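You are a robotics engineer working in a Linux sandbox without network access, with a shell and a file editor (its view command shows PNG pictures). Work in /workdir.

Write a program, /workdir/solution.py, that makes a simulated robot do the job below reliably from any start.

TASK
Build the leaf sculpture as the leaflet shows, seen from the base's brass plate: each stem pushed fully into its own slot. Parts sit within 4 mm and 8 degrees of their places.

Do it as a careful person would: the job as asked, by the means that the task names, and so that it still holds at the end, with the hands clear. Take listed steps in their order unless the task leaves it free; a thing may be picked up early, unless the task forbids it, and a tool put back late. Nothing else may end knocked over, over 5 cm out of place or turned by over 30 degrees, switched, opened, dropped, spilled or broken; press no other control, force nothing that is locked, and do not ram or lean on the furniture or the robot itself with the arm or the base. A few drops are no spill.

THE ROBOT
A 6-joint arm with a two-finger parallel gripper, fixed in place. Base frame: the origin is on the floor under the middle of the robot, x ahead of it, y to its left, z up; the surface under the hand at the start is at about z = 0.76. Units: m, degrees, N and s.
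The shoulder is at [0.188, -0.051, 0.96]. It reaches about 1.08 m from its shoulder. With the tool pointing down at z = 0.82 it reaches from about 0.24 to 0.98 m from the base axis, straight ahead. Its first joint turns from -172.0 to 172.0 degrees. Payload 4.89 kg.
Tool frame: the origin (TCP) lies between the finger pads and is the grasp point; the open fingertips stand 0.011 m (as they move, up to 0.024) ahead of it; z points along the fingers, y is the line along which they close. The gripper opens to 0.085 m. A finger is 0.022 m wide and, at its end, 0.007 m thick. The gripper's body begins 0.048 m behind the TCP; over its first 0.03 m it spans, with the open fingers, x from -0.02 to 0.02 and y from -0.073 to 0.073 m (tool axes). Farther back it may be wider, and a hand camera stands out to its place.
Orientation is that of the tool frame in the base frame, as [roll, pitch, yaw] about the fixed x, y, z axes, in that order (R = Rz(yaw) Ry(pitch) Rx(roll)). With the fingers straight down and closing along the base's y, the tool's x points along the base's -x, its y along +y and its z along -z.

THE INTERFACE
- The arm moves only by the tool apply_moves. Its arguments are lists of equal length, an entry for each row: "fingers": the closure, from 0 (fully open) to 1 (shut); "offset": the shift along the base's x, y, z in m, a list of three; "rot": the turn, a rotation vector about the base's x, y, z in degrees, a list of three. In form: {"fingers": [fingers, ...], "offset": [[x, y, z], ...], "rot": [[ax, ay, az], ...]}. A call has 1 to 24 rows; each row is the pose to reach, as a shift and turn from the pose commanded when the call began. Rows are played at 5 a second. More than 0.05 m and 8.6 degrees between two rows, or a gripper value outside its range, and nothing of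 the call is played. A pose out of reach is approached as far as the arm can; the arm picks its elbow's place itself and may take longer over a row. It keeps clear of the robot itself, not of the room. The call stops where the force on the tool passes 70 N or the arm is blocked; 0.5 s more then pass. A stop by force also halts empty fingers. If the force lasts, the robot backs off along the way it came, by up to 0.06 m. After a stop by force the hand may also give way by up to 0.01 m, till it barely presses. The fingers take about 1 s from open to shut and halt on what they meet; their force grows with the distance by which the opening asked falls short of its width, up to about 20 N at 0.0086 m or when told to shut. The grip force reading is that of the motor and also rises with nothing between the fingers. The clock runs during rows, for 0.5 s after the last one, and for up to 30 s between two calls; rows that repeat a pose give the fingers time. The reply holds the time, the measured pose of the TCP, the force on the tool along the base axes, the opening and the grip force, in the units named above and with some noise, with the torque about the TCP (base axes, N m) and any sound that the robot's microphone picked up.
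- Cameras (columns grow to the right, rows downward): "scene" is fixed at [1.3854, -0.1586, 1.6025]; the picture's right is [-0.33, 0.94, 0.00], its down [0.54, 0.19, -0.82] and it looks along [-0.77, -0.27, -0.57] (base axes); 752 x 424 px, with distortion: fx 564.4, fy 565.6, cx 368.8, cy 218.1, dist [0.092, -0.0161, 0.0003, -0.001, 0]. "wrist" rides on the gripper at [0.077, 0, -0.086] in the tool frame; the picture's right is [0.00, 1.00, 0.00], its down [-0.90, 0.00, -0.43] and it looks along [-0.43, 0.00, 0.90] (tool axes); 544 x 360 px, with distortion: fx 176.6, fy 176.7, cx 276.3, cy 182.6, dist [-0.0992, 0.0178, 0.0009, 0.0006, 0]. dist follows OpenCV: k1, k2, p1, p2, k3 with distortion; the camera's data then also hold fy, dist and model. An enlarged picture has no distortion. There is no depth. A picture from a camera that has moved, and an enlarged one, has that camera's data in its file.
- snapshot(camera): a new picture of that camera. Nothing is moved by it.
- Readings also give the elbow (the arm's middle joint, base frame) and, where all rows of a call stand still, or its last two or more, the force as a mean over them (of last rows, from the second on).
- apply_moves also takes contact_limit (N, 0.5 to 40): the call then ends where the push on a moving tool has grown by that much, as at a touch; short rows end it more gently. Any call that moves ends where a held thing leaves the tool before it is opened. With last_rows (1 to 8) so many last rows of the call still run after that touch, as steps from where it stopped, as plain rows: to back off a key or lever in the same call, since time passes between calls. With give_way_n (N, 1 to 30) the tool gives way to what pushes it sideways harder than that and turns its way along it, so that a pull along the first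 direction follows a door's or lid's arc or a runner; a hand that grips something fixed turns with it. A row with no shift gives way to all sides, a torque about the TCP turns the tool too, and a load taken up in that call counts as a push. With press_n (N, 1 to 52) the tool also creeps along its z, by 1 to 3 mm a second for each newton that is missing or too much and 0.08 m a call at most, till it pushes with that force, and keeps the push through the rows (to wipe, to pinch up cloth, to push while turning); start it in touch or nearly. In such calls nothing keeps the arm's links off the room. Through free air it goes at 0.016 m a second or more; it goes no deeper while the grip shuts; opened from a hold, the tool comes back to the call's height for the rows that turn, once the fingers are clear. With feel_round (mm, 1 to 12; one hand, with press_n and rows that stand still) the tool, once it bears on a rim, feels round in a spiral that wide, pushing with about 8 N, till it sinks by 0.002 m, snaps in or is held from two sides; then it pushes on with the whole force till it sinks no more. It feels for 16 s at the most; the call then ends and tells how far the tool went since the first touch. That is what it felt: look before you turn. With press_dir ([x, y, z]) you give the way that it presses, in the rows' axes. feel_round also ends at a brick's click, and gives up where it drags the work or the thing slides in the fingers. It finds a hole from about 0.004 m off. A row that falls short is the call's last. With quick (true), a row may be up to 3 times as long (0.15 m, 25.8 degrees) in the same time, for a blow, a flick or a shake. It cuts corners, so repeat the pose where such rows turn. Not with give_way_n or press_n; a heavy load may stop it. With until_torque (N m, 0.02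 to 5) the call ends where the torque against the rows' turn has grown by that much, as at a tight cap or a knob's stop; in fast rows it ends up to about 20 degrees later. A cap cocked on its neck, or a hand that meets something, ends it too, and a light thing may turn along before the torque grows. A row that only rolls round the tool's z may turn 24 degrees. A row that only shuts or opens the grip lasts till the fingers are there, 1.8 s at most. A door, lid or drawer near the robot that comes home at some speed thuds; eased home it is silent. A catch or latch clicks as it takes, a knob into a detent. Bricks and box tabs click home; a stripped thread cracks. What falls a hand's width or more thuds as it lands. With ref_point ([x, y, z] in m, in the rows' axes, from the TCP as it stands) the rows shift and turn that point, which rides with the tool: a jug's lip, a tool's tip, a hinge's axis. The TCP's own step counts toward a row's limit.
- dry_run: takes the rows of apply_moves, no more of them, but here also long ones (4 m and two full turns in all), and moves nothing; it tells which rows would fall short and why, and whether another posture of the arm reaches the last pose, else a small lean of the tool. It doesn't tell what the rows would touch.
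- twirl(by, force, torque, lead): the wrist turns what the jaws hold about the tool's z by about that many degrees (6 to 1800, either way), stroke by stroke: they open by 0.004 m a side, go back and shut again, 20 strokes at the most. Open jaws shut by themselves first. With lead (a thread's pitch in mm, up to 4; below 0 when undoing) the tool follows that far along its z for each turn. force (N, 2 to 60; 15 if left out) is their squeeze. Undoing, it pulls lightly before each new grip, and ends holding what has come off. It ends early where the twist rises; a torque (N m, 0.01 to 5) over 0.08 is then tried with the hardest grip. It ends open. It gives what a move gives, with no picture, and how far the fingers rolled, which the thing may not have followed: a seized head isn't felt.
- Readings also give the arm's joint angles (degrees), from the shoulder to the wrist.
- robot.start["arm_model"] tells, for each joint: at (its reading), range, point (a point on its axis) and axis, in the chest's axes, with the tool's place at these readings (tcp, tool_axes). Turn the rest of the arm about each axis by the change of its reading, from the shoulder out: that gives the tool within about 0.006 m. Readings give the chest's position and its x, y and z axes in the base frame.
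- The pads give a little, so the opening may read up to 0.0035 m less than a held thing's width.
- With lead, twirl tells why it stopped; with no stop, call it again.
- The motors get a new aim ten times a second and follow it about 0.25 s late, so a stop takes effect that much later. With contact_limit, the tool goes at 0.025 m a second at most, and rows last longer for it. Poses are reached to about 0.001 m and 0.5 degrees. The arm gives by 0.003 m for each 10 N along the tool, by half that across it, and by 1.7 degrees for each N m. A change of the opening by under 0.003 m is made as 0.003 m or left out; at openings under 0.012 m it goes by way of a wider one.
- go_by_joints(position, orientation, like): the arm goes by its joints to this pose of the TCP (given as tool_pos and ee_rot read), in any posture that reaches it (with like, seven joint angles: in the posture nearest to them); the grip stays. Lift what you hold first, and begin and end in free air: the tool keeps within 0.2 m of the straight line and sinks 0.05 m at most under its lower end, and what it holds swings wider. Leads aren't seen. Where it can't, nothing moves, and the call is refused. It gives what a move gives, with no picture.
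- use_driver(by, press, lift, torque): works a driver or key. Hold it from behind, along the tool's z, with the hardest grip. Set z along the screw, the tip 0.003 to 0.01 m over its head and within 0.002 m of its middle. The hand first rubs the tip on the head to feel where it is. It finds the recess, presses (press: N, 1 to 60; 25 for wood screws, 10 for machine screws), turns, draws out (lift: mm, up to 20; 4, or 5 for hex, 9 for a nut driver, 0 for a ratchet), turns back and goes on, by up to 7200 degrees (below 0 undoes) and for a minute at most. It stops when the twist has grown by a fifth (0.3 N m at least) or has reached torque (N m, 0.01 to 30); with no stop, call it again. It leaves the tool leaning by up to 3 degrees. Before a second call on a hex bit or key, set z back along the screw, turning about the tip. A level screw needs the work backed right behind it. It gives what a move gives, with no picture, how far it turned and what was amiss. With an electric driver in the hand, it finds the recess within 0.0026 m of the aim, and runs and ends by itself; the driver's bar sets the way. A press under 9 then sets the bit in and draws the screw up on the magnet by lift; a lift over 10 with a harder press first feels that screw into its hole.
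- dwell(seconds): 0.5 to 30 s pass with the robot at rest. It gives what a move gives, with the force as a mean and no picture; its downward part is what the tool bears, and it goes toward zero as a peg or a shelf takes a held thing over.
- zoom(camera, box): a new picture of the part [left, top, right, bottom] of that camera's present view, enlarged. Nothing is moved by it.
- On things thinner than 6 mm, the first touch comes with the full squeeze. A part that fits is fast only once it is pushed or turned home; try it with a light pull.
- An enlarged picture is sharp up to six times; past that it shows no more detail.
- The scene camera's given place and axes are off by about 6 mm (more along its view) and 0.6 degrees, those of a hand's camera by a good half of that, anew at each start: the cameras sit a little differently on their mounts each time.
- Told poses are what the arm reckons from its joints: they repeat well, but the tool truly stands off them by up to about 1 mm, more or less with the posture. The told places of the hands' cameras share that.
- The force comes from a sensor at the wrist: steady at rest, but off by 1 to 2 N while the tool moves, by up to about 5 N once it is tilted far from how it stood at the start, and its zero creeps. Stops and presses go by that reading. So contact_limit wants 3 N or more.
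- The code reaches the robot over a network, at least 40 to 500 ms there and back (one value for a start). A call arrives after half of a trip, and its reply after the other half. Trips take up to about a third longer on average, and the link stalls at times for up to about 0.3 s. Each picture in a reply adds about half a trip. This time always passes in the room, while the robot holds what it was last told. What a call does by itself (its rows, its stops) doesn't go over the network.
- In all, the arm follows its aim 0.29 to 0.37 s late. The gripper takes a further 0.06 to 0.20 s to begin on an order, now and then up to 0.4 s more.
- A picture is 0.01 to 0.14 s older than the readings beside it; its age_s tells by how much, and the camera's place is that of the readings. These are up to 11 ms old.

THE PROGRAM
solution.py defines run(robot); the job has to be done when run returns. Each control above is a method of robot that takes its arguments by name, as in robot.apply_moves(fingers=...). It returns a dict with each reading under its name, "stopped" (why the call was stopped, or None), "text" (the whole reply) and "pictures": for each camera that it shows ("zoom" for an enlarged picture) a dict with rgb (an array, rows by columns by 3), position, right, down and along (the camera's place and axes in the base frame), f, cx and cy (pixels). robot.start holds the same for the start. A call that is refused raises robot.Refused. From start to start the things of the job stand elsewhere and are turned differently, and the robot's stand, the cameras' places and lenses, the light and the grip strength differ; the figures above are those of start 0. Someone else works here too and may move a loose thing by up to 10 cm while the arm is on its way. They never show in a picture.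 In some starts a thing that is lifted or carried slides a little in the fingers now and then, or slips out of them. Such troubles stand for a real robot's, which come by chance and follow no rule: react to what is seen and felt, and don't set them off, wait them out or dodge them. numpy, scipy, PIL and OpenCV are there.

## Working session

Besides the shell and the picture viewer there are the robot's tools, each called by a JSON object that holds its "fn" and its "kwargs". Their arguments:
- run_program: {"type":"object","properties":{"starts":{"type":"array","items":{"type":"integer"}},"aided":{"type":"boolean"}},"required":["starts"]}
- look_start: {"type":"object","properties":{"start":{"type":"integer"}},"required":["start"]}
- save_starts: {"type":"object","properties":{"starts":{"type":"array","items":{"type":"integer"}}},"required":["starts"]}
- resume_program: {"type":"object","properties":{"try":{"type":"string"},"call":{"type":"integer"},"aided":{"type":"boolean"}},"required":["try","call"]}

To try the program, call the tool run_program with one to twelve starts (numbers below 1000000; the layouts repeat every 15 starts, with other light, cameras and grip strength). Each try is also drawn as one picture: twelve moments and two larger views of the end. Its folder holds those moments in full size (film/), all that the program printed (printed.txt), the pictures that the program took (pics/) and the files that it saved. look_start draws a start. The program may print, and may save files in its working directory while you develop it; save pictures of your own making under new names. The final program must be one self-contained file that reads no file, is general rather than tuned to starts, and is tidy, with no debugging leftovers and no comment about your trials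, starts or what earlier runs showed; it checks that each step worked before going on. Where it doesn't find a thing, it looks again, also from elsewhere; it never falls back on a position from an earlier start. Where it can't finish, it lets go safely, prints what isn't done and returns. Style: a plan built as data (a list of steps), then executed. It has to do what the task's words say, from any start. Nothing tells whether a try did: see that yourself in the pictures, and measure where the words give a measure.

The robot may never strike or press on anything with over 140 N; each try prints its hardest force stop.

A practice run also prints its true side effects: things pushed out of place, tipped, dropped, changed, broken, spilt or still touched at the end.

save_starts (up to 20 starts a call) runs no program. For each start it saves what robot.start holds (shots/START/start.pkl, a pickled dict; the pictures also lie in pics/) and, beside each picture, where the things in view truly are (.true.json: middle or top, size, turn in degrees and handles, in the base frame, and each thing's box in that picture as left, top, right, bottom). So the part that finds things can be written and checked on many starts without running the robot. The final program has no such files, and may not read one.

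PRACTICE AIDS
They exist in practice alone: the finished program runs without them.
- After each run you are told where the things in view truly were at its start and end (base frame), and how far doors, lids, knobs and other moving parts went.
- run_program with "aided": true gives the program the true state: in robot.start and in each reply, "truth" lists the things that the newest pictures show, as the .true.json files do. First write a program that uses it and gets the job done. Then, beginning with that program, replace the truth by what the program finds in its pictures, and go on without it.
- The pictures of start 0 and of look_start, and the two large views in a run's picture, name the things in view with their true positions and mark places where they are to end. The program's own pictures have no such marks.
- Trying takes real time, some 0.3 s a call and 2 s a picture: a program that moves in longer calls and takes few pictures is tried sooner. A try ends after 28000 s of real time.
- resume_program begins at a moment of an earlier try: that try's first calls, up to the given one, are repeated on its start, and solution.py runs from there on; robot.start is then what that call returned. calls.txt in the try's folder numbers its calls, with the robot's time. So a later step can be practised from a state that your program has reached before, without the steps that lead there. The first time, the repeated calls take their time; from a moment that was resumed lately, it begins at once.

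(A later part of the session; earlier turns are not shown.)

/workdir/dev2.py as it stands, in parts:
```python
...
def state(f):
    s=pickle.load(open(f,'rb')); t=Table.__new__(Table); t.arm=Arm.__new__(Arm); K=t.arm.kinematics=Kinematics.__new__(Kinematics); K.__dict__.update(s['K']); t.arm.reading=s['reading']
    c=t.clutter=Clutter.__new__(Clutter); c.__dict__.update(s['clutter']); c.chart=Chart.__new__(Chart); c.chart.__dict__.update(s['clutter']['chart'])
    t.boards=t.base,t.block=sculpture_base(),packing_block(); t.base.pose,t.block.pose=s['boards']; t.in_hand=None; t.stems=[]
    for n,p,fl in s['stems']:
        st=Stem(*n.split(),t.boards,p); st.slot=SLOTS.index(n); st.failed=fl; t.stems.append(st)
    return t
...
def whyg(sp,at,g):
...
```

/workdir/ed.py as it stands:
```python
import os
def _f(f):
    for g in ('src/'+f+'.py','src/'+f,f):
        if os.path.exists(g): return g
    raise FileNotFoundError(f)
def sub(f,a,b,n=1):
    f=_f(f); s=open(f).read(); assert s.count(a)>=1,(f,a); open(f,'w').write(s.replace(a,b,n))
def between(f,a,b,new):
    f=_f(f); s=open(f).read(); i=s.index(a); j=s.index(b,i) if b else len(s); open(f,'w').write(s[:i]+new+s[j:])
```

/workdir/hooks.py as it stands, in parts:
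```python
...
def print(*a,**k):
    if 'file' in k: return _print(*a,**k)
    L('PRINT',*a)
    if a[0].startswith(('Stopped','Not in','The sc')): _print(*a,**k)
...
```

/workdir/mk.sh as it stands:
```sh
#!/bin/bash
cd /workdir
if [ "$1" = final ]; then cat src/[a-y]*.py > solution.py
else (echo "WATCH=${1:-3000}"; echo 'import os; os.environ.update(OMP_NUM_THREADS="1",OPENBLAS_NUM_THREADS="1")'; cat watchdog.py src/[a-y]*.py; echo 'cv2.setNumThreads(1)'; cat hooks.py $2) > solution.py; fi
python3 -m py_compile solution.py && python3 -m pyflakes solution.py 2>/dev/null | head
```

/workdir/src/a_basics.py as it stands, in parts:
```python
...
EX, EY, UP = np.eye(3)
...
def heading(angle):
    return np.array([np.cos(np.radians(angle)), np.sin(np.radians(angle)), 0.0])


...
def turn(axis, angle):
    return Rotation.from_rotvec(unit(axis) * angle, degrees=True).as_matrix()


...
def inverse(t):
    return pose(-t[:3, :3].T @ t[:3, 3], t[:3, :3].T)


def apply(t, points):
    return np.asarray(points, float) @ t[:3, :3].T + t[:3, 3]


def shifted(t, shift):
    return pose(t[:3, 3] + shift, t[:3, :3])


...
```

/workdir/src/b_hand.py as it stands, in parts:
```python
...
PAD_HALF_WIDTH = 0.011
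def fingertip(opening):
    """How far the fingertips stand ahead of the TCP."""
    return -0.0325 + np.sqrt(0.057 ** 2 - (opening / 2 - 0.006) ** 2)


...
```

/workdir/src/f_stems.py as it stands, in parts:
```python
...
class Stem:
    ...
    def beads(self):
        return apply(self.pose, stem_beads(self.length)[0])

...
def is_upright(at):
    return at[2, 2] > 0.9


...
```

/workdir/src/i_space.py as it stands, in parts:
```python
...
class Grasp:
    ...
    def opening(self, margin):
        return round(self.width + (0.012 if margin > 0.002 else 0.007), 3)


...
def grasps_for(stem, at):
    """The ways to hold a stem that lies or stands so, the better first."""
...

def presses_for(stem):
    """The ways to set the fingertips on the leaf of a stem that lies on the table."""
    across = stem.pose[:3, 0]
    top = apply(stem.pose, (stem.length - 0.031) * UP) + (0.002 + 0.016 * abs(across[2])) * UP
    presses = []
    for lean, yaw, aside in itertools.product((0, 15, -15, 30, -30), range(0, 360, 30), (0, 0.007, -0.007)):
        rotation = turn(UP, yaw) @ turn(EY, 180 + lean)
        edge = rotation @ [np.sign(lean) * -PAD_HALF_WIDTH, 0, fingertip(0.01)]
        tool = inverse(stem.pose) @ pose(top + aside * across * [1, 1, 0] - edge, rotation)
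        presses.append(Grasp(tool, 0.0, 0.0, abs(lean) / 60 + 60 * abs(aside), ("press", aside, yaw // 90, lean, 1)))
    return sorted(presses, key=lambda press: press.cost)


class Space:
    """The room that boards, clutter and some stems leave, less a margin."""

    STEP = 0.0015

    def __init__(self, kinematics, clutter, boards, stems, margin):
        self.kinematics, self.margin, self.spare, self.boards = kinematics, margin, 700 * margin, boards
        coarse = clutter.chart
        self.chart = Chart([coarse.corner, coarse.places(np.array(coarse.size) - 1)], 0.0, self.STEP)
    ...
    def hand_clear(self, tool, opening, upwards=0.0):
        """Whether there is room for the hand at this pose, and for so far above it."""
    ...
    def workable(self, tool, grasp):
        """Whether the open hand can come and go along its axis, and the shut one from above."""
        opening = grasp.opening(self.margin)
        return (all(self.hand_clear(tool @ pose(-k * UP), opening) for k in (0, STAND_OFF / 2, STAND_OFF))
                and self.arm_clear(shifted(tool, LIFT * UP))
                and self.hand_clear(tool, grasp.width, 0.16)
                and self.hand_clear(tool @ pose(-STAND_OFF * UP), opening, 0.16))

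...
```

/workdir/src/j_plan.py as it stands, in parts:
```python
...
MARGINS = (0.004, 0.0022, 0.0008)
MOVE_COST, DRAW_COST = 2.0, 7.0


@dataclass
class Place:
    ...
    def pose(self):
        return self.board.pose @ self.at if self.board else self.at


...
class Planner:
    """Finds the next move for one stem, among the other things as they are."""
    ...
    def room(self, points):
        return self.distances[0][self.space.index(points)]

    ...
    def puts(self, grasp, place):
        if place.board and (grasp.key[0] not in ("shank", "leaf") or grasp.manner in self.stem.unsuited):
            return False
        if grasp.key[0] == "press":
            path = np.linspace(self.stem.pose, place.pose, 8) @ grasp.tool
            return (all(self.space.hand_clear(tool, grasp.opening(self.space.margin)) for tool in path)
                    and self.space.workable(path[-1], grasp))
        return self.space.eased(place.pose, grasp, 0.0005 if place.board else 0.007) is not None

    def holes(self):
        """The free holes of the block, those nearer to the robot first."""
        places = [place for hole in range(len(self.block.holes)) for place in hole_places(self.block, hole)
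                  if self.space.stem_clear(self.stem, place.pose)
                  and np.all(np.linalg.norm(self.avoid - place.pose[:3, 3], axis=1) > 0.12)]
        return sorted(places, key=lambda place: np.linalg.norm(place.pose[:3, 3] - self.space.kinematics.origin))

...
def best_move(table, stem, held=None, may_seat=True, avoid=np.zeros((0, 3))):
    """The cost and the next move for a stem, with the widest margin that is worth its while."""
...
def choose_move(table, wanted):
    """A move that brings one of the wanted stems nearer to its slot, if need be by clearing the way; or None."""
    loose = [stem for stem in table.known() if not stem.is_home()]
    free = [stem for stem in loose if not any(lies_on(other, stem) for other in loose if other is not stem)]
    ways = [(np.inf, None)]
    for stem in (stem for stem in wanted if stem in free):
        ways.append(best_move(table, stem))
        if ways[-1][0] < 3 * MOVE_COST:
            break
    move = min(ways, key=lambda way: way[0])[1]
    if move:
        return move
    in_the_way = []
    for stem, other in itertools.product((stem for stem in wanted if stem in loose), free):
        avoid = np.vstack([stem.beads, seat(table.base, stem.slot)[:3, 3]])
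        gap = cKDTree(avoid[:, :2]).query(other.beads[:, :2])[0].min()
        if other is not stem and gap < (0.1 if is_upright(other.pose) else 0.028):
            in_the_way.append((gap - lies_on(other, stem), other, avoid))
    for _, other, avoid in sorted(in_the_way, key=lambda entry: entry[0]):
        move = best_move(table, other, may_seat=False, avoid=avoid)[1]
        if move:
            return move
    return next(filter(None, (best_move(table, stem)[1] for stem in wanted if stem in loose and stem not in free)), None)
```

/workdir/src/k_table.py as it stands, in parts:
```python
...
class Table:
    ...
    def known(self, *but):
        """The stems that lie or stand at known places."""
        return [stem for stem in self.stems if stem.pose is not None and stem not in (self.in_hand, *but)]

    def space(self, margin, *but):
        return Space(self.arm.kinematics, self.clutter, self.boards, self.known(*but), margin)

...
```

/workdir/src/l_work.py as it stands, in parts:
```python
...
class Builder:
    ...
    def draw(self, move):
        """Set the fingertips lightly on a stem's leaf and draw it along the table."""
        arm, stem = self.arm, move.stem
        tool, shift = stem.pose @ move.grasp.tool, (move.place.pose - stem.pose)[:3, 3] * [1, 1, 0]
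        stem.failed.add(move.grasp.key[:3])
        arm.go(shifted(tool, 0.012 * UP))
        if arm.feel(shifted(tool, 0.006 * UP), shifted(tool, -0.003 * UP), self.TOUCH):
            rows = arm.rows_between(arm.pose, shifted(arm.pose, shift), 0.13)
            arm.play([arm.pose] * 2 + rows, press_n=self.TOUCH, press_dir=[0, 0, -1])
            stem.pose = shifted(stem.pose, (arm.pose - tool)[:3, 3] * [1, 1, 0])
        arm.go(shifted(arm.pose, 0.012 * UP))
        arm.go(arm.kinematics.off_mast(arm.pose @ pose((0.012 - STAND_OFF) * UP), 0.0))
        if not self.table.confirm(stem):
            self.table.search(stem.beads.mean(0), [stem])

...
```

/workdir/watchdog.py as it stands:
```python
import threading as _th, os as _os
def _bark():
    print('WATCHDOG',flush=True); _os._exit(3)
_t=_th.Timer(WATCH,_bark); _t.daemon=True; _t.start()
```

```bash
cd /workdir; export OMP_NUM_THREADS=1 OPENBLAS_NUM_THREADS=1; cat > t_x.py <<'EOF'
exec(open('dev2.py').read())
for f,n in (('runs/025_start65/s0267_nomove.pkl','short black'),):
    t=state(f); s=next(s for s in t.stems if s.name==n); K=t.arm.kinematics
    for m in MARGINS:
        sp=t.space(m,s); P=Planner(sp,t.clutter,s,np.zeros((0,3)))
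        print(m,Counter(whyg(sp,s.pose,g) for g in presses_for(s)))
    grasps, least = grasps_for(s, s.pose), np.minimum(P.room(s.beads), 0.008) - 0.0015
    for far, towards in itertools.product((0.025, 0.05, 0.08, 0.12), range(0, 360, 20)):
        path = s.beads + np.linspace(0, far, 12)[:, None, None] * heading(towards)
        if np.all(P.room(path) > least):
            at = shifted(s.pose, far * heading(towards))
            print(far,towards,dict(Counter(whyg(sp,at,g) for g in grasps)))
    for o in t.known(s): print(o.name,is_upright(o.pose),cKDTree(s.beads[:,:2]).query(o.beads[:,:2])[0].min().round(3))
EOF
python t_x.py
```

```text
0.004 Counter({'rise': 162, 'body0': 18})
0.0022 Counter({'rise': 149, 'body0': 27, 'reach0': 4})
0.0008 Counter({'rise': 136, 'body0': 24, 'reach0': 17, 'armclutter0': 3})
0.025 0 {'body0': 13, 'rise': 46, 'armclutter0': 7, 'reach0': 35, 'standing0': 1}
0.025 20 {'body0': 15, 'rise': 42, 'armclutter0': 5, 'reach0': 36, 'standing0': 4}
0.025 40 {'body0': 13, 'rise': 40, 'standing0': 8, 'reach0': 35, 'armclutter0': 2, 'reach0.045': 4}
0.025 60 {'body0': 14, 'rise': 44, 'standing0': 9, 'reach0': 29, 'reach0.045': 3, 'armclutter0': 1, 'OK': 2}
0.025 80 {'body0': 16, 'rise': 66, 'standing0': 4, 'reach0': 13, 'armclutter0': 1, 'reach0.0225': 2}
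0.05 0 {'body0': 17, 'rise': 34, 'armclutter0': 9, 'reach0': 41, 'standing0': 1}
0.05 20 {'reach0': 44, 'body0': 11, 'rise': 34, 'armclutter0': 11, 'standing0': 2}
0.05 40 {'reach0': 40, 'body0': 11, 'rise': 34, 'armclutter0': 8, 'standing0': 5, 'reach0.045': 4}
0.05 60 {'reach0': 32, 'body0': 9, 'rise': 34, 'standing0': 11, 'reach0.0225': 3, 'OK': 10, 'armclutter0': 3}
0.05 80 {'reach0': 14, 'body0': 10, 'rise': 60, 'standing0': 4, 'armclutter0': 2, 'OK': 8, 'reach0.0225': 4}
0.08 0 {'reach0': 55, 'body0': 3, 'rise': 34, 'armclutter0': 10}
0.08 20 {'reach0': 50, 'body0': 4, 'rise': 34, 'armclutter0': 14}
0.08 40 {'reach0': 45, 'body0': 4, 'rise': 34, 'armclutter0': 13, 'OK': 1, 'standing0': 1, 'reach0.0225': 2, 'reach0.045': 2}
0.08 60 {'reach0': 33, 'rise': 34, 'body0': 3, 'OK': 13, 'reach0.045': 6, 'standing0': 7, 'armclutter0': 4, 'reach0.0225': 2}
0.08 80 {'reach0': 20, 'rise': 46, 'body0': 4, 'standing0': 8, 'OK': 19, 'standing0.0225': 1, 'armclutter0': 2, 'reach0.0225': 2}
0.12 0 {'body0': 16, 'rise': 34, 'armclutter0': 11, 'reach0': 41}
0.12 80 {'reach0': 16, 'rise': 42, 'body0': 3, 'standing0': 17, 'OK': 18, 'reach0.045': 2, 'upfingers': 2, 'armclutter0': 2}
short gold True 0.683
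short green True 0.401
medium gold False 0.228
medium green False 0.049
medium black True 0.116
tall gold False 0.116
tall green False 0.122
tall black True 0.104
```

```bash
cd /workdir; export OMP_NUM_THREADS=1 OPENBLAS_NUM_THREADS=1; cat > e2.py <<'EOF'
from ed import *
between('i_space.py','''def presses_for(stem):''','''class Space:''','''def presses_for(stem):
    """The ways to set the shut fingertips on the leaf or the collar of a lying stem, the better first."""
    across, presses = stem.pose[:3, 0], []
    spots = [(stem.length - 0.031, aside, 0.002, 0.018, 60 * abs(aside)) for aside in (0, 0.007, -0.007)]
    for place, aside, half_thickness, half_width, cost in spots + [(0.018, 0, 0.0065, 0.009, 1.0)]:
        height = half_thickness + (half_width - half_thickness) * abs(across[2])
        top = apply(stem.pose, place * UP) + aside * across * [1, 1, 0] + height * UP
        for lean, yaw in itertools.product((0, 15, -15, 30, -30), range(0, 360, 30)):
            rotation = turn(UP, yaw) @ turn(EY, 180 + lean)
            tool = pose(top - rotation @ [-np.sign(lean) * PAD_HALF_WIDTH, 0, fingertip(0)], rotation)
            presses.append(Grasp(inverse(stem.pose) @ tool, 0.0, 0.0, cost + abs(lean) / 60,
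                                 ("press", place + aside, yaw // 90, lean, 1)))
    return sorted(presses, key=lambda press: press.cost)


''')
sub('i_space.py','''        return round(self.width + (0.012 if margin > 0.002 else 0.007), 3)''','''        return self.width and round(self.width + (0.012 if margin > 0.002 else 0.007), 3)''')
sub('j_plan.py','''            return (all(self.space.hand_clear(tool, grasp.opening(self.space.margin)) for tool in path)
                    and self.space.workable(path[-1], grasp))
''','''            return all(self.space.hand_clear(tool, 0.0) for tool in path) and self.space.workable(path[-1], grasp)
''')
sub('j_plan.py','axis=1) > 0.12)]','axis=1) > ELBOW_ROOM + 0.01)]')
sub('j_plan.py','gap < (0.1 if is_upright(other.pose) else 0.028)','gap < (ELBOW_ROOM if is_upright(other.pose) else 0.028)')
sub('j_plan.py','MOVE_COST, DRAW_COST = 2.0, 7.0\n','MOVE_COST, DRAW_COST = 2.0, 7.0\nELBOW_ROOM = 0.14  # how near a standing stem may be in the hand\'s way\n')
sub('l_work.py','''on a stem's leaf and draw it''','''on a stem and draw it''')
EOF
python e2.py; cat > t_x.py <<'EOF'
exec(open('dev2.py').read())
for f,n in (('runs/025_start65/s0267_nomove.pkl','short black'),('runs/025_start65/s0542_nomove.pkl','short black'),('runs/025_start67/s0345_nomove.pkl','medium green'),('runs/025_start70/s0319_nomove.pkl','short gold')):
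    t=state(f); s=next(s for s in t.stems if s.name==n); K=t.arm.kinematics
    t0=time.time(); c,m=best_move(t,s); print(n,c,m and (m.grasp.key,m.margin,(m.place.pose-s.pose)[:3,3].round(3)),time.time()-t0)
    if m:
        s.pose=m.place.pose; t0=time.time(); c,m=best_move(t,s); print('   then',c,m and (m.grasp.key,m.margin,m.place.board is t.base),time.time()-t0)
EOF
python t_x.py; grep -n "" runs/025_start67/calls.txt | sed -n '340,348p' | cut -c1-150
```

```text
short black 12.05 (('press', 0.018, 0, 15, 1), 0.004, array([0.04 , 0.069, 0.   ])) 2.044445276260376
   then 5.5205361873984335 (('collar', 0, 2, -25, 1), 0.004, False) 2.3803184032440186
short black 11.525369297611714 (('press', 0.018, 0, 15, 1), 0.004, array([0.04 , 0.069, 0.   ])) 1.6546077728271484
   then 4.945905485010147 (('shank', 1, 2, -35, 1), 0.004, False) 2.2533891201019287
medium green 7.2547999999999995 (('press', 0.11299999999999999, 0, 0, 1), 0.004, array([0.025, 0.   , 0.   ])) 3.1379735469818115
   then 0.05479999999999975 (('shank', 2, 2, 45, 1), 0.004, True) 0.32298970222473145
short gold 10.93265 (('press', 0.068, 0, 15, 1), 0.004, array([0.05, 0.  , 0.  ])) 1.350679636001587
   then 8.970536187398434 (('collar', 1, 2, 0, 1), 0.004, False) 2.660640001296997
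340:340 493.4 s apply_moves
341:341 494.6 s apply_moves
342:342 496.1 s apply_moves
343:343 498.1 s apply_moves
344:344 498.3 s zoom
345:345 498.7 s zoom
346:346 503.1 s apply_moves
347:347 504.4 s apply_moves
348:348 507.9 s apply_moves
```

```bash
cd /workdir; ./mk.sh 4500
```

```text
(no output)
```

{"fn": "run_program", "kwargs": {"starts": [80,82,85,78], "aided": true}}

```text
start 80: the program ran to its end; ended at 781 s after 524 calls; force stops 0; side effects: none; picture: runs/026_start80/film.png
truly, at the start (base frame, m): sculpture base middle [0.165, -0.538, 0.776], turned -19.0 degrees; short gold leaf stem middle [0.578, -0.433, 0.794], turned 151.0 degrees; short green leaf stem middle [0.672, -0.693, 0.765], turned -6.0 degrees; short black leaf stem middle [0.72, -0.687, 0.765], turned 35.0 degrees; medium gold leaf stem middle [0.686, -0.407, 0.765], turned -91.0 degrees; medium green leaf stem middle [0.582, -0.65, 0.784], turned 138.0 degrees; medium black leaf stem middle [0.65, -0.532, 0.84], turned -180.0 degrees; tall gold leaf stem middle [0.789, -0.559, 0.765], turned 50.0 degrees; tall green leaf stem middle [0.541, -0.534, 0.787], turned 86.0 degrees; tall black leaf stem middle [0.585, -0.597, 0.863], turned -180.0 degrees
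truly, at the end (base frame, m): sculpture base middle [0.165, -0.538, 0.776], turned -19.0 degrees; short gold leaf stem middle [0.01, -0.498, 0.826], turned -19.0 degrees; short green leaf stem middle [0.282, -0.566, 0.826], turned -18.0 degrees; short black leaf stem middle [0.161, -0.55, 0.826], turned -18.0 degrees; medium gold leaf stem middle [0.237, -0.576, 0.848], turned -18.0 degrees; medium green leaf stem middle [0.085, -0.523, 0.848], turned 161.0 degrees; medium black leaf stem middle [0.312, -0.602, 0.848], turned 162.0 degrees; tall gold leaf stem middle [0.131, -0.514, 0.871], turned -19.0 degrees; tall green leaf stem middle [0.207, -0.54, 0.871], turned -19.0 degrees; tall black leaf stem middle [0.055, -0.488, 0.871], turned -18.0 degrees; sculpture leaflet middle [0.234, -0.813, 0.893], turned 178.0 degrees; teaspoon middle [-0.14, -0.74, 0.767], turned 80.0 degrees
truly, parts that move: remote power key slides from 0 (shut) to 2 (open) mm: -0 at the start, -0 to -0 on the way, -0 at the end; remote louder key slides from 0 (shut) to 2 (open) mm: -0 at the start, -0 to -0 on the way, -0 at the end; remote channel key slides from 0 (shut) to 2 (open) mm: -0 at the start, -0 to -0 on the way, -0 at the end; remote mute key slides from 0 (shut) to 2 (open) mm: -0 at the start, -0 to -0 on the way, -0 at the end; remote quieter key slides from 0 (shut) to 2 (open) mm: -0 at the start, -0 to -0 on the way, -0 at the end; spray trigger turns from 0 (shut) to 20 (open) degrees: -0 at the start, -0 to -0 on the way, -0 at the end; left table drawer slides from 0 (shut) to 330 (open) mm: 0 at the start, 0 to 0 on the way, 0 at the end; right table drawer slides from 0 (shut) to 330 (open) mm: 0 at the start, 0 to 0 on the way, 0 at the end
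The sculpture is built.

start 82: the program ran to its end; ended at 830 s after 533 calls; force stops 0; side effects: none; picture: runs/026_start82/film.png
truly, at the start (base frame, m): sculpture base middle [0.188, -0.515, 0.776], turned -20.0 degrees; short gold leaf stem middle [0.521, -0.409, 0.765], turned -33.0 degrees; short green leaf stem middle [0.622, -0.405, 0.765], turned -81.0 degrees; short black leaf stem middle [0.541, -0.706, 0.765], turned 12.0 degrees; medium gold leaf stem middle [0.447, -0.538, 0.765], turned 87.0 degrees; medium green leaf stem middle [0.754, -0.581, 0.765], turned 174.0 degrees; medium black leaf stem middle [0.7, -0.521, 0.84], turned -179.0 degrees; tall gold leaf stem middle [0.674, -0.739, 0.765], turned 177.0 degrees; tall green leaf stem middle [0.809, -0.564, 0.765], turned 42.0 degrees; tall black leaf stem middle [0.52, -0.623, 0.765], turned -141.0 degrees; leaf packing block middle [0.635, -0.522, 0.772], turned -179.0 degrees
truly, at the end (base frame, m): sculpture base middle [0.188, -0.515, 0.776], turned -20.0 degrees; short gold leaf stem middle [0.034, -0.472, 0.826], turned 159.0 degrees; short green leaf stem middle [0.305, -0.545, 0.826], turned 159.0 degrees; short black leaf stem middle [0.185, -0.527, 0.826], turned -19.0 degrees; medium gold leaf stem middle [0.26, -0.554, 0.848], turned 158.0 degrees; medium green leaf stem middle [0.109, -0.499, 0.848], turned -21.0 degrees; medium black leaf stem middle [0.335, -0.582, 0.848], turned -23.0 degrees; tall gold leaf stem middle [0.155, -0.491, 0.871], turned 159.0 degrees; tall green leaf stem middle [0.23, -0.518, 0.871], turned -20.0 degrees; tall black leaf stem middle [0.08, -0.463, 0.871], turned -21.0 degrees; sculpture leaflet middle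 [0.264, -0.808, 0.893], turned -179.0 degrees; teaspoon middle [-0.09, -0.74, 0.767], turned 80.0 degrees
truly, parts that move: remote power key slides from 0 (shut) to 2 (open) mm: -0 at the start, -0 to -0 on the way, -0 at the end; remote louder key slides from 0 (shut) to 2 (open) mm: -0 at the start, -0 to -0 on the way, -0 at the end; remote channel key slides from 0 (shut) to 2 (open) mm: -0 at the start, -0 to -0 on the way, -0 at the end; remote mute key slides from 0 (shut) to 2 (open) mm: -0 at the start, -0 to -0 on the way, -0 at the end; remote quieter key slides from 0 (shut) to 2 (open) mm: -0 at the start, -0 to -0 on the way, -0 at the end; spray trigger turns from 0 (shut) to 20 (open) degrees: -0 at the start, -0 to -0 on the way, -0 at the end; left table drawer slides from 0 (shut) to 330 (open) mm: 0 at the start, 0 to 0 on the way, 0 at the end; right table drawer slides from 0 (shut) to 330 (open) mm: 0 at the start, 0 to 0 on the way, 0 at the end
The sculpture is built.

start 85: the program ran to its end; ended at 1138 s after 781 calls; force stops 0; side effects: none; picture: runs/026_start85/film.png
truly, at the start (base frame, m): sculpture base middle [0.196, -0.437, 0.776], turned -27.0 degrees; short gold leaf stem middle [0.726, -0.547, 0.765], turned -50.0 degrees; short green leaf stem middle [0.782, -0.53, 0.765], turned -25.0 degrees; short black leaf stem middle [0.584, -0.588, 0.765], turned 25.0 degrees; medium gold leaf stem middle [0.515, -0.311, 0.765], turned 133.0 degrees; medium green leaf stem middle [0.57, -0.432, 0.84], turned -180.0 degrees; medium black leaf stem middle [0.76, -0.556, 0.768], turned -56.0 degrees; tall gold leaf stem middle [0.664, -0.345, 0.787], turned -119.0 degrees; tall green leaf stem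 middle [0.7, -0.497, 0.863], turned -180.0 degrees; tall black leaf stem middle [0.846, -0.412, 0.774], turned 177.0 degrees; leaf packing block middle [0.635, -0.432, 0.772], turned -180.0 degrees; remote channel key middle [0.654, -0.643, 0.784], slid to -0.0 (shut 0.0, open 0.002); left table drawer middle [0.65, -0.46, 0.65], slid to 0.0 (shut 0.0, open 0.33)
truly, at the end (base frame, m): sculpture base middle [0.196, -0.437, 0.776], turned -27.0 degrees; short gold leaf stem middle [0.048, -0.375, 0.826], turned 152.0 degrees; short green leaf stem middle [0.309, -0.481, 0.826], turned -25.0 degrees; short black leaf stem middle [0.191, -0.448, 0.826], turned -25.0 degrees; medium gold leaf stem middle [0.262, -0.484, 0.848], turned -27.0 degrees; medium green leaf stem middle [0.119, -0.411, 0.848], turned -28.0 degrees; medium black leaf stem middle [0.333, -0.52, 0.848], turned -25.0 degrees; tall gold leaf stem middle [0.166, -0.408, 0.871], turned 153.0 degrees; tall green leaf stem middle [0.237, -0.444, 0.871], turned 151.0 degrees; tall black leaf stem middle [0.095, -0.372, 0.871], turned -29.0 degrees; sculpture leaflet middle [0.326, -0.683, 0.893], turned -179.0 degrees; teaspoon middle [-0.09, -0.64, 0.767], turned 80.0 degrees; mug middle [-0.21, -0.65, 0.807], turned 150.0 degrees
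truly, parts that move: remote channel key slides from 0 (shut) to 2 (open) mm: -0 at the start, -0 to -0 on the way, -0 at the end; left table drawer slides from 0 (shut) to 330 (open) mm: 0 at the start, 0 to 0 on the way, 0 at the end; remote power key slides from 0 (shut) to 2 (open) mm: -0 at the start, -0 to -0 on the way, -0 at the end; remote louder key slides from 0 (shut) to 2 (open) mm: -0 at the start, -0 to -0 on the way, -0 at the end; remote quieter key slides from 0 (shut) to 2 (open) mm: -0 at the start, -0 to -0 on the way, -0 at the end; remote mute key slides from 0 (shut) to 2 (open) mm: -0 at the start, -0 to -0 on the way, -0 at the end; spray trigger turns from 0 (shut) to 20 (open) degrees: -0 at the start, -0 to -0 on the way, -0 at the end; right table drawer slides from 0 (shut) to 330 (open) mm: 0 at the start, 0 to 0 on the way, 0 at the end
The sculpture is built.

start 78: the program ran to its end; ended at 1840 s after 1135 calls; force stops 4, the hardest at 109 N; side effects: leaf tall gold on the floor; picture: runs/026_start78/film.png
truly, at the start (base frame, m): sculpture base middle [0.397, 0.174, 0.776], turned -59.0 degrees; short gold leaf stem middle [0.382, 0.65, 0.818], turned -93.0 degrees; short green leaf stem middle [0.313, 0.79, 0.765], turned -169.0 degrees; short black leaf stem middle [0.502, 0.478, 0.765], turned -13.0 degrees; medium gold leaf stem middle [0.382, 0.585, 0.84], turned -90.0 degrees; medium green leaf stem middle [0.488, 0.768, 0.765], turned 137.0 degrees; medium black leaf stem middle [0.426, 0.4, 0.765], turned 38.0 degrees; tall gold leaf stem middle [0.294, 0.469, 0.765], turned 77.0 degrees; tall green leaf stem middle [0.568, 0.636, 0.765], turned -52.0 degrees; tall black leaf stem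 middle [0.253, 0.583, 0.765], turned 173.0 degrees; sculpture leaflet middle [0.645, 0.307, 0.893], turned -90.0 degrees; teaspoon middle [0.59, -0.14, 0.767], turned 170.0 degrees; tumbler middle [0.82, 0.02, 0.806], turned -90.0 degrees; lid middle [0.97, 0.13, 0.97], turned -90.0 degrees
truly, at the end (base frame, m): sculpture base middle [0.397, 0.174, 0.776], turned -59.0 degrees; short gold leaf stem middle [0.305, 0.304, 0.826], turned 122.0 degrees; short green leaf stem middle [0.469, 0.078, 0.826], turned 122.0 degrees; short black leaf stem middle [0.387, 0.168, 0.826], turned -59.0 degrees; medium gold leaf stem middle [0.408, 0.149, 0.797], turned -163.0 degrees; medium green leaf stem middle [0.346, 0.236, 0.848], turned -59.0 degrees; medium black leaf stem middle [0.47, 0.031, 0.848], turned -59.0 degrees; tall gold leaf stem middle [0.272, 0.472, 0.005], turned 77.0 degrees; tall green leaf stem middle [0.428, 0.146, 0.871], turned -59.0 degrees; tall black leaf stem middle [0.345, 0.283, 0.871], turned 121.0 degrees; sculpture leaflet middle [0.645, 0.307, 0.893], turned -90.0 degrees; teaspoon middle [0.59, -0.14, 0.767], turned 170.0 degrees; mug middle [0.6, -0.26, 0.807], turned -120.0 degrees
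truly, parts that move: remote power key slides from 0 (shut) to 2 (open) mm: -0 at the start, -0 to -0 on the way, -0 at the end; remote louder key slides from 0 (shut) to 2 (open) mm: -0 at the start, -0 to -0 on the way, -0 at the end; remote channel key slides from 0 (shut) to 2 (open) mm: -0 at the start, -0 to -0 on the way, -0 at the end; remote quieter key slides from 0 (shut) to 2 (open) mm: -0 at the start, -0 to -0 on the way, -0 at the end; remote mute key slides from 0 (shut) to 2 (open) mm: -0 at the start, -0 to -0 on the way, -0 at the end; spray trigger turns from 0 (shut) to 20 (open) degrees: -0 at the start, -0 to -0 on the way, -0 at the end; left table drawer slides from 0 (shut) to 330 (open) mm: 0 at the start, 0 to 0 on the way, 0 at the end; right table drawer slides from 0 (shut) to 330 (open) mm: 0 at the start, 0 to 0 on the way, 0 at the end
Stopped: no way was found to seat the rest
Not in their slots: the tall gold, medium gold stems.
```

```bash
cd /workdir; cat ev2.sh; W=190 N=120 ./ev2.sh runs/026_start78
```

```text
#!/bin/bash
# troubles only
for r in "$@"; do echo "== $r moves $(grep -c MOVE runs/$r/log.txt) rim $(grep -E 'feel True' runs/$r/log.txt | awk '{gsub(/[][,]/,""); if ($10>1.5 && $10<4.5 && $13>20) n++} END{print n+0}')"
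grep -v "SHIFTED mug" runs/$r/log.txt | grep -E "NO MOVE|PRINT|SEARCH|SURVEY|SHOW|SHIFTED|NONE|False q|reach|sound|thud|END|Trace|Error" | sed -E "s/ +/ /g; s/, /,/g; s/'//g; s/ foot.*err/ err/" | grep -v "^ *[0-9] .*SURVEY" | cut -c1-${W:-130} | head -${N:-25}; done
== runs/026_start78 moves  rim 0grep: runs/runs/026_start78/log.txt: No such file or directory
grep: runs/runs/026_start78/log.txt: No such file or directory
grep: runs/runs/026_start78/log.txt: No such file or directory
```

View /workdir/runs/026_start78/film.png

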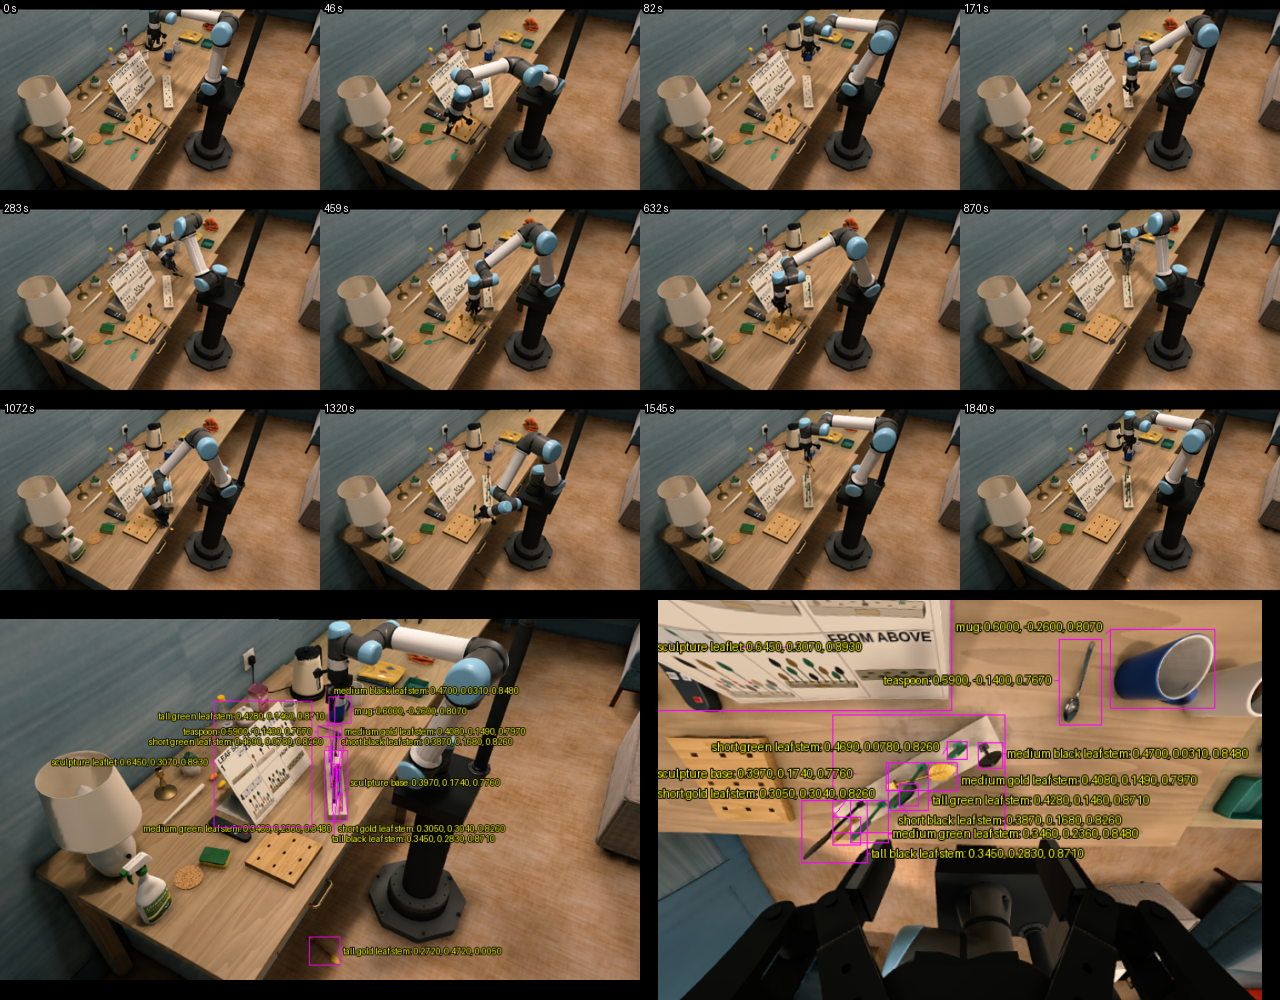

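```bash
cd /workdir; grep -v "SHIFTED mug" runs/026_start78/log.txt | grep -E "MOVE|PRINT|SEARCH|SURVEY|SHOW|SHIFTED|NONE|False q|stop .*(force|blocked)|reach|sound|thud|END|Trace|Error" | sed -E "s/ +/ /g; s/, /,/g; s/'//g; s/ foot.*err/ err/" | cut -c1-165 | head -120
```

```text
 0 0.0 SURVEY
 98 89.1 MOVE short gold (leaf,3,1,90,1) m 0.004 -> SLOT [0.305,0.304,0.776] cpu 0.3
 118 154.4 stop stopped in row 6: the force on the tool changed by as much as was asked; th F [0.0,-0.1,0.5] w 0.0041
 124 161.6 stop stopped in row 5: the force on the tool changed by as much as was asked; th F [-0.2,-0.1,0.5] w 0.0041
 125 162.9 SHOW
 137 182.5 stop stopped in row 10: the force on the tool changed by as much as was asked; t F [-0.5,0.0,1.0] w 0.0041
 143 187.2 MOVE short black (flange,0,2,0,-1) G m 0.004 -> lay [0.376,-0.072,0.768] cpu 7.6
 148 206.4 stop stopped in row 13: the force on the tool changed by as much as was asked; t F [0.2,-1.0,2.0] w 0.0159
 155 221.7 stop stopped in row 10: the force on the tool changed by as much as was asked; t F [0.1,0.1,-0.3] w 0.0041
 160 226.8 MOVE short black (shank,1,2,55,1) G m 0.004 -> SLOT [0.387,0.167,0.776] cpu 0.2
 165 239.5 stop stopped in row 13: the force on the tool changed by as much as was asked; t F [-0.6,1.1,-0.7] w 0.0188
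 168 244.3 PRINT short black stem: stopped in row 5: the held thing left the tool; the commanded pose is now the measured one
 168 244.3 SEARCH [0.434,-0.073,0.805]
 184 267.5 MOVE short black (shank,1,2,55,1) G m 0.004 -> SLOT [0.387,0.167,0.776] cpu 0.3
 190 290.1 stop stopped in row 12: the force on the tool changed by as much as was asked; t F [-1.0,1.7,-0.9] w 0.0183
 207 318.6 stop stopped in row 10: the force on the tool changed by as much as was asked; t F [-0.9,0.2,1.5] w 0.0061
 214 324.1 MOVE short green (press,0.068,0,0,1) m 0.004 -> lay [0.31,0.72,0.768] cpu 4.7
 220 345.6 stop stopped in row 12: the force on the tool changed by as much as was asked; t F [-0.5,-0.5,1.4] w 0.0
 221 348.0 SHIFTED short green leaf stem [-11.0,-22.0,0.0] yaw -169.0 -169.0 since 220
 225 351.3 MOVE short green (shank,1,2,-35,1) m 0.004 -> lay [0.345,0.078,0.768] cpu 8.5
 238 394.2 stop stopped in row 10: the force on the tool changed by as much as was asked; t F [-0.3,-1.3,1.3] w 0.0061
 243 399.5 MOVE short green (shank,1,2,45,1) G m 0.004 -> hole [0.317,0.52,0.768] cpu 3.0
 248 415.6 stop stopped in row 13: the force on the tool changed by as much as was asked; t F [0.5,0.4,-0.2] w 0.018
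 265 444.5 stop stopped in row 11: the force on the tool changed by as much as was asked; t F [0.4,-1.8,2.8] w 0.0061
 271 449.5 MOVE short green (leaf,3,1,90,1) m 0.004 -> SLOT [0.47,0.077,0.776] cpu 0.2
 289 482.7 stop stopped in row 11: the force on the tool changed by as much as was asked; t F [0.5,-0.6,1.2] w 0.0041
 295 487.6 MOVE medium green (shank,2,2,0,1) G m 0.004 -> lay [0.468,0.752,0.767] cpu 4.9
 301 507.0 stop stopped in row 13: the force on the tool changed by as much as was asked; t F [0.4,-0.6,0.9] w 0.0188
 308 521.5 stop stopped in row 11: the force on the tool changed by as much as was asked; t F [0.4,-1.2,1.1] w 0.0061
 313 526.7 MOVE medium green (shank,2,2,45,-1) G m 0.004 -> SLOT [0.346,0.236,0.776] cpu 0.6
 321 546.2 PRINT medium green stem: stopped in row 5: the held thing left the tool; the commanded pose is now the measured one
 321 546.2 SEARCH [0.392,0.796,0.803]
 337 566.2 MOVE medium green (shank,2,2,45,-1) G m 0.004 -> SLOT [0.346,0.236,0.776] cpu 0.8
 344 591.4 stop stopped in row 13: the force on the tool changed by as much as was asked; t F [0.4,-2.1,2.5] w 0.0177
 359 617.7 stop stopped in row 10: the force on the tool changed by as much as was asked; t F [-0.7,0.1,-0.1] w 0.0061
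 366 623.6 MOVE medium gold (leaf,5,1,90,1) m 0.004 -> SLOT [0.429,0.099,0.776] cpu 1.7
 386 659.5 stop stopped in row 4: the force on the tool changed by as much as was asked; th F [0.0,-0.7,0.9] w 0.0041
 393 667.2 stop stopped in row 5: the force on the tool changed by as much as was asked; th F [0.2,-1.0,0.5] w 0.0041
 394 668.6 SHOW
 407 686.1 stop stopped in row 5: the force on the tool changed by as much as was asked; th F [-0.2,-1.1,0.8] w 0.0041
 414 693.8 stop stopped in row 5: the force on the tool changed by as much as was asked; th F [0.4,-1.0,0.5] w 0.0041
 421 701.6 stop stopped in row 5: the force on the tool changed by as much as was asked; th F [0.2,-1.1,0.6] w 0.0041
 428 709.5 stop stopped in row 5: the force on the tool changed by as much as was asked; th F [0.2,-0.9,0.8] w 0.0041
 435 717.3 stop stopped in row 5: the force on the tool changed by as much as was asked; th F [0.1,-1.2,0.7] w 0.0041
 442 725.7 stop stopped in row 8: the force on the tool changed by as much as was asked; th F [0.3,-0.8,0.9] w 0.0041
 449 734.0 stop stopped in row 8: the force on the tool changed by as much as was asked; th F [0.3,-1.2,1.0] w 0.0041
 457 745.8 stop stopped in row 12: the force on the tool changed by as much as was asked; t F [1.7,-1.0,1.4] w 0.0041
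 464 751.1 MOVE medium black (shank,2,2,35,1) G m 0.004 -> hole [0.318,0.52,0.768] cpu 5.6
 469 768.6 stop stopped in row 12: the force on the tool changed by as much as was asked; t F [0.5,0.5,-0.3] w 0.0188
 485 792.6 stop stopped in row 11: the force on the tool changed by as much as was asked; t F [1.2,-1.7,1.5] w 0.0061
 492 798.3 MOVE medium black (shank,3,1,45,1) m 0.004 -> SLOT [0.47,0.03,0.776] cpu 2.0
 514 842.8 stop stopped in row 6: the force on the tool changed by as much as was asked; th F [0.3,0.8,-0.9] w 0.0061
 521 850.9 stop stopped in row 7: the force on the tool changed by as much as was asked; th F [0.0,0.3,-1.3] w 0.0061
 522 852.3 SHOW
 538 881.9 stop stopped in row 9: the force on the tool changed by as much as was asked; th F [0.0,0.9,-0.6] w 0.0061
 545 887.6 MOVE tall black (shank,3,2,35,1) G m 0.004 -> hole [0.317,0.52,0.768] cpu 8.2
 552 912.7 stop stopped in row 13: the force on the tool changed by as much as was asked; t F [-0.3,-1.2,1.9] w 0.018
 571 939.4 stop stopped in row 11: the force on the tool changed by as much as was asked; t F [1.2,-2.1,1.9] w 0.0061
 579 944.8 MOVE tall black (shank,4,1,45,1) m 0.004 -> SLOT [0.346,0.283,0.776] cpu 3.4
 602 985.0 stop stopped in row 10: the force on the tool changed by as much as was asked; t F [-0.1,-2.1,1.7] w 0.0061
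 610 990.3 MOVE tall gold (shank,2,2,25,1) G m 0.004 -> hole [0.317,0.52,0.768] cpu 4.3
 617 1010.8 stop stopped in row 13: the force on the tool changed by as much as was asked; t F [0.5,-0.3,-0.2] w 0.018
 623 1015.8 PRINT tall gold stem: held so,it leaves no room for the hand
 624 1022.4 heard: thud
 624 1022.4 PRINT tall gold stem: the stem slipped out of the fingers
 624 1022.4 SEARCH [0.313,0.464,0.858]
 642 1045.2 MOVE tall gold (shank,2,2,35,1) G m 0.004 -> hole [0.317,0.52,0.768] cpu 2.7
 649 1069.4 stop stopped in row 11: the force on the tool changed by as much as was asked; t F [-0.1,0.1,-0.7] w 0.0177
 655 1074.4 PRINT tall gold stem: held so,it leaves no room for the hand
 656 1082.6 heard: thud
 656 1082.6 PRINT tall gold stem: the stem slipped out of the fingers
 656 1082.6 SEARCH [0.295,0.467,0.865]
 674 1105.8 MOVE tall gold (collar,1,2,25,1) G m 0.004 -> lay [0.358,0.01,0.767] cpu 6.5
 686 1147.9 SHIFTED medium black leaf stem [-3.0,-4.0,1.0] yaw -59.0 -58.0 since 685
 687 1150.7 SHIFTED medium black leaf stem [3.0,5.0,-1.0] yaw -58.0 -59.0 since 686
 687 1150.7 stop stopped in row 10: the force on the tool passed its limit at 72 N (the read F [0.3,-0.7,2.0] w 0.0119
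 687 1150.7 PRINT tall gold stem: stopped in row 10: the force on the tool passed its limit at 72 N (the readings are from after the stop); the commanded pose is now
 688 1159.1 stop stopped in row 17: the force on the tool passed its limit at 109 N (the rea F [0.0,0.4,4.8] w 0.0136
 688 1159.1 PRINT tall gold stem: stopped in row 17: the force on the tool passed its limit at 109 N (the readings are from after the stop); the commanded pose is no
 689 1167.3 stop stopped in row 17: the force on the tool passed its limit at 80 N (the read F [-0.6,-0.4,3.3] w 0.0139
 689 1167.3 PRINT tall gold stem: stopped in row 17: the force on the tool passed its limit at 80 N (the readings are from after the stop); the commanded pose is now
 690 1173.4 stop stopped in row 7: the force on the tool passed its limit at 106 N (the read F [0.1,-2.7,5.8] w 0.0136
 690 1173.4 PRINT tall gold stem: stopped in row 7: the force on the tool passed its limit at 106 N (the readings are from after the stop); the commanded pose is now
 696 1199.2 heard: thud,thud
 700 1201.2 fit tall gold rest False q0.01/0.01 n1 views [0.01,0.0] err[-19.5,3.0,758.5] tilt 90/92
 700 1201.2 SEARCH [0.273,0.47,0.764]
 716 1225.8 tall gold NONE 
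 716 1225.8 MOVE tall green (shank,3,2,-20,1) G m 0.0008 -> lay [0.345,0.063,0.767] cpu 1.8
 723 1248.5 stop stopped in row 13: the force on the tool changed by as much as was asked; t F [0.7,-1.6,0.9] w 0.0133
 733 1273.3 stop stopped in row 11: the force on the tool changed by as much as was asked; t F [-0.5,-0.7,0.3] w 0.0061
 739 1278.4 MOVE tall green (shank,3,2,45,1) G m 0.004 -> hole [0.317,0.52,0.768] cpu 6.1
 745 1297.2 stop stopped in row 13: the force on the tool changed by as much as was asked; t F [0.4,0.3,-1.0] w 0.018
 762 1324.2 stop stopped in row 7: the force on the tool changed by as much as was asked; th F [0.9,-1.9,1.1] w 0.0061
 770 1335.9 stop stopped in row 11: the force on the tool changed by as much as was asked; t F [1.3,-2.0,1.2] w 0.0061
 778 1341.7 MOVE tall green (shank,3,0,65,1) m 0.004 -> SLOT [0.429,0.145,0.776] cpu 5.5
 802 1396.2 stop stopped in row 11: the force on the tool changed by as much as was asked; t F [-0.4,-0.3,-1.0] w 0.0061
 810 1401.6 NO MOVE [tall gold]
 810 1401.6 SURVEY
 901 1490.8 medium gold NONE 
 901 1490.8 MOVE tall gold (leaf,6,1,70,1) m 0.004 -> SLOT [0.387,0.214,0.776] cpu 0.4
 910 1537.0 SHIFTED medium gold leaf stem [0.0,0.0,40.0] yaw 120.0 120.0 since 909
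 913 1544.7 SHIFTED medium gold leaf stem [-41.0,55.0,146.0] yaw 120.0 18.0 since 912
 914 1549.2 SHIFTED medium gold leaf stem [1.0,59.0,-101.0] yaw 18.0 -58.0 since 913
 918 1556.7 SHIFTED medium gold leaf stem [-6.0,10.0,-24.0] yaw -58.0 -61.0 since 917
 922 1560.7 SHIFTED medium gold leaf stem [-3.0,6.0,1.0] yaw -61.0 -60.0 since 921
 923 1563.3 SHIFTED medium gold leaf stem [-1.0,1.0,-7.0] yaw -60.0 -60.0 since 922
 924 1566.7 SHIFTED medium gold leaf stem [1.0,-1.0,-19.0] yaw -60.0 -61.0 since 923
 928 1570.2 SHIFTED medium gold leaf stem [29.0,-80.0,-87.0] yaw -61.0 -163.0 since 927
 931 1572.4 fit tall gold rest False q0.12/0.12 n1 views [0.03,0.0] err[115.3,-258.2,865.5] tilt 0/92
 931 1572.4 SEARCH [0.387,0.214,0.892]
 949 1604.6 medium gold NONE 
 949 1604.6 tall gold NONE 
 949 1604.6 NO MOVE [tall gold,medium gold]
 949 1604.6 SURVEY
1041 1698.4 tall gold NONE 
1041 1698.4 NO MOVE [tall gold,medium gold]
1041 1698.4 SURVEY
1133 1813.2 tall gold NONE 
1133 1813.2 NO MOVE [tall gold,medium gold]
1133 1813.2 PRINT Stopped: no way was found to seat the rest
```

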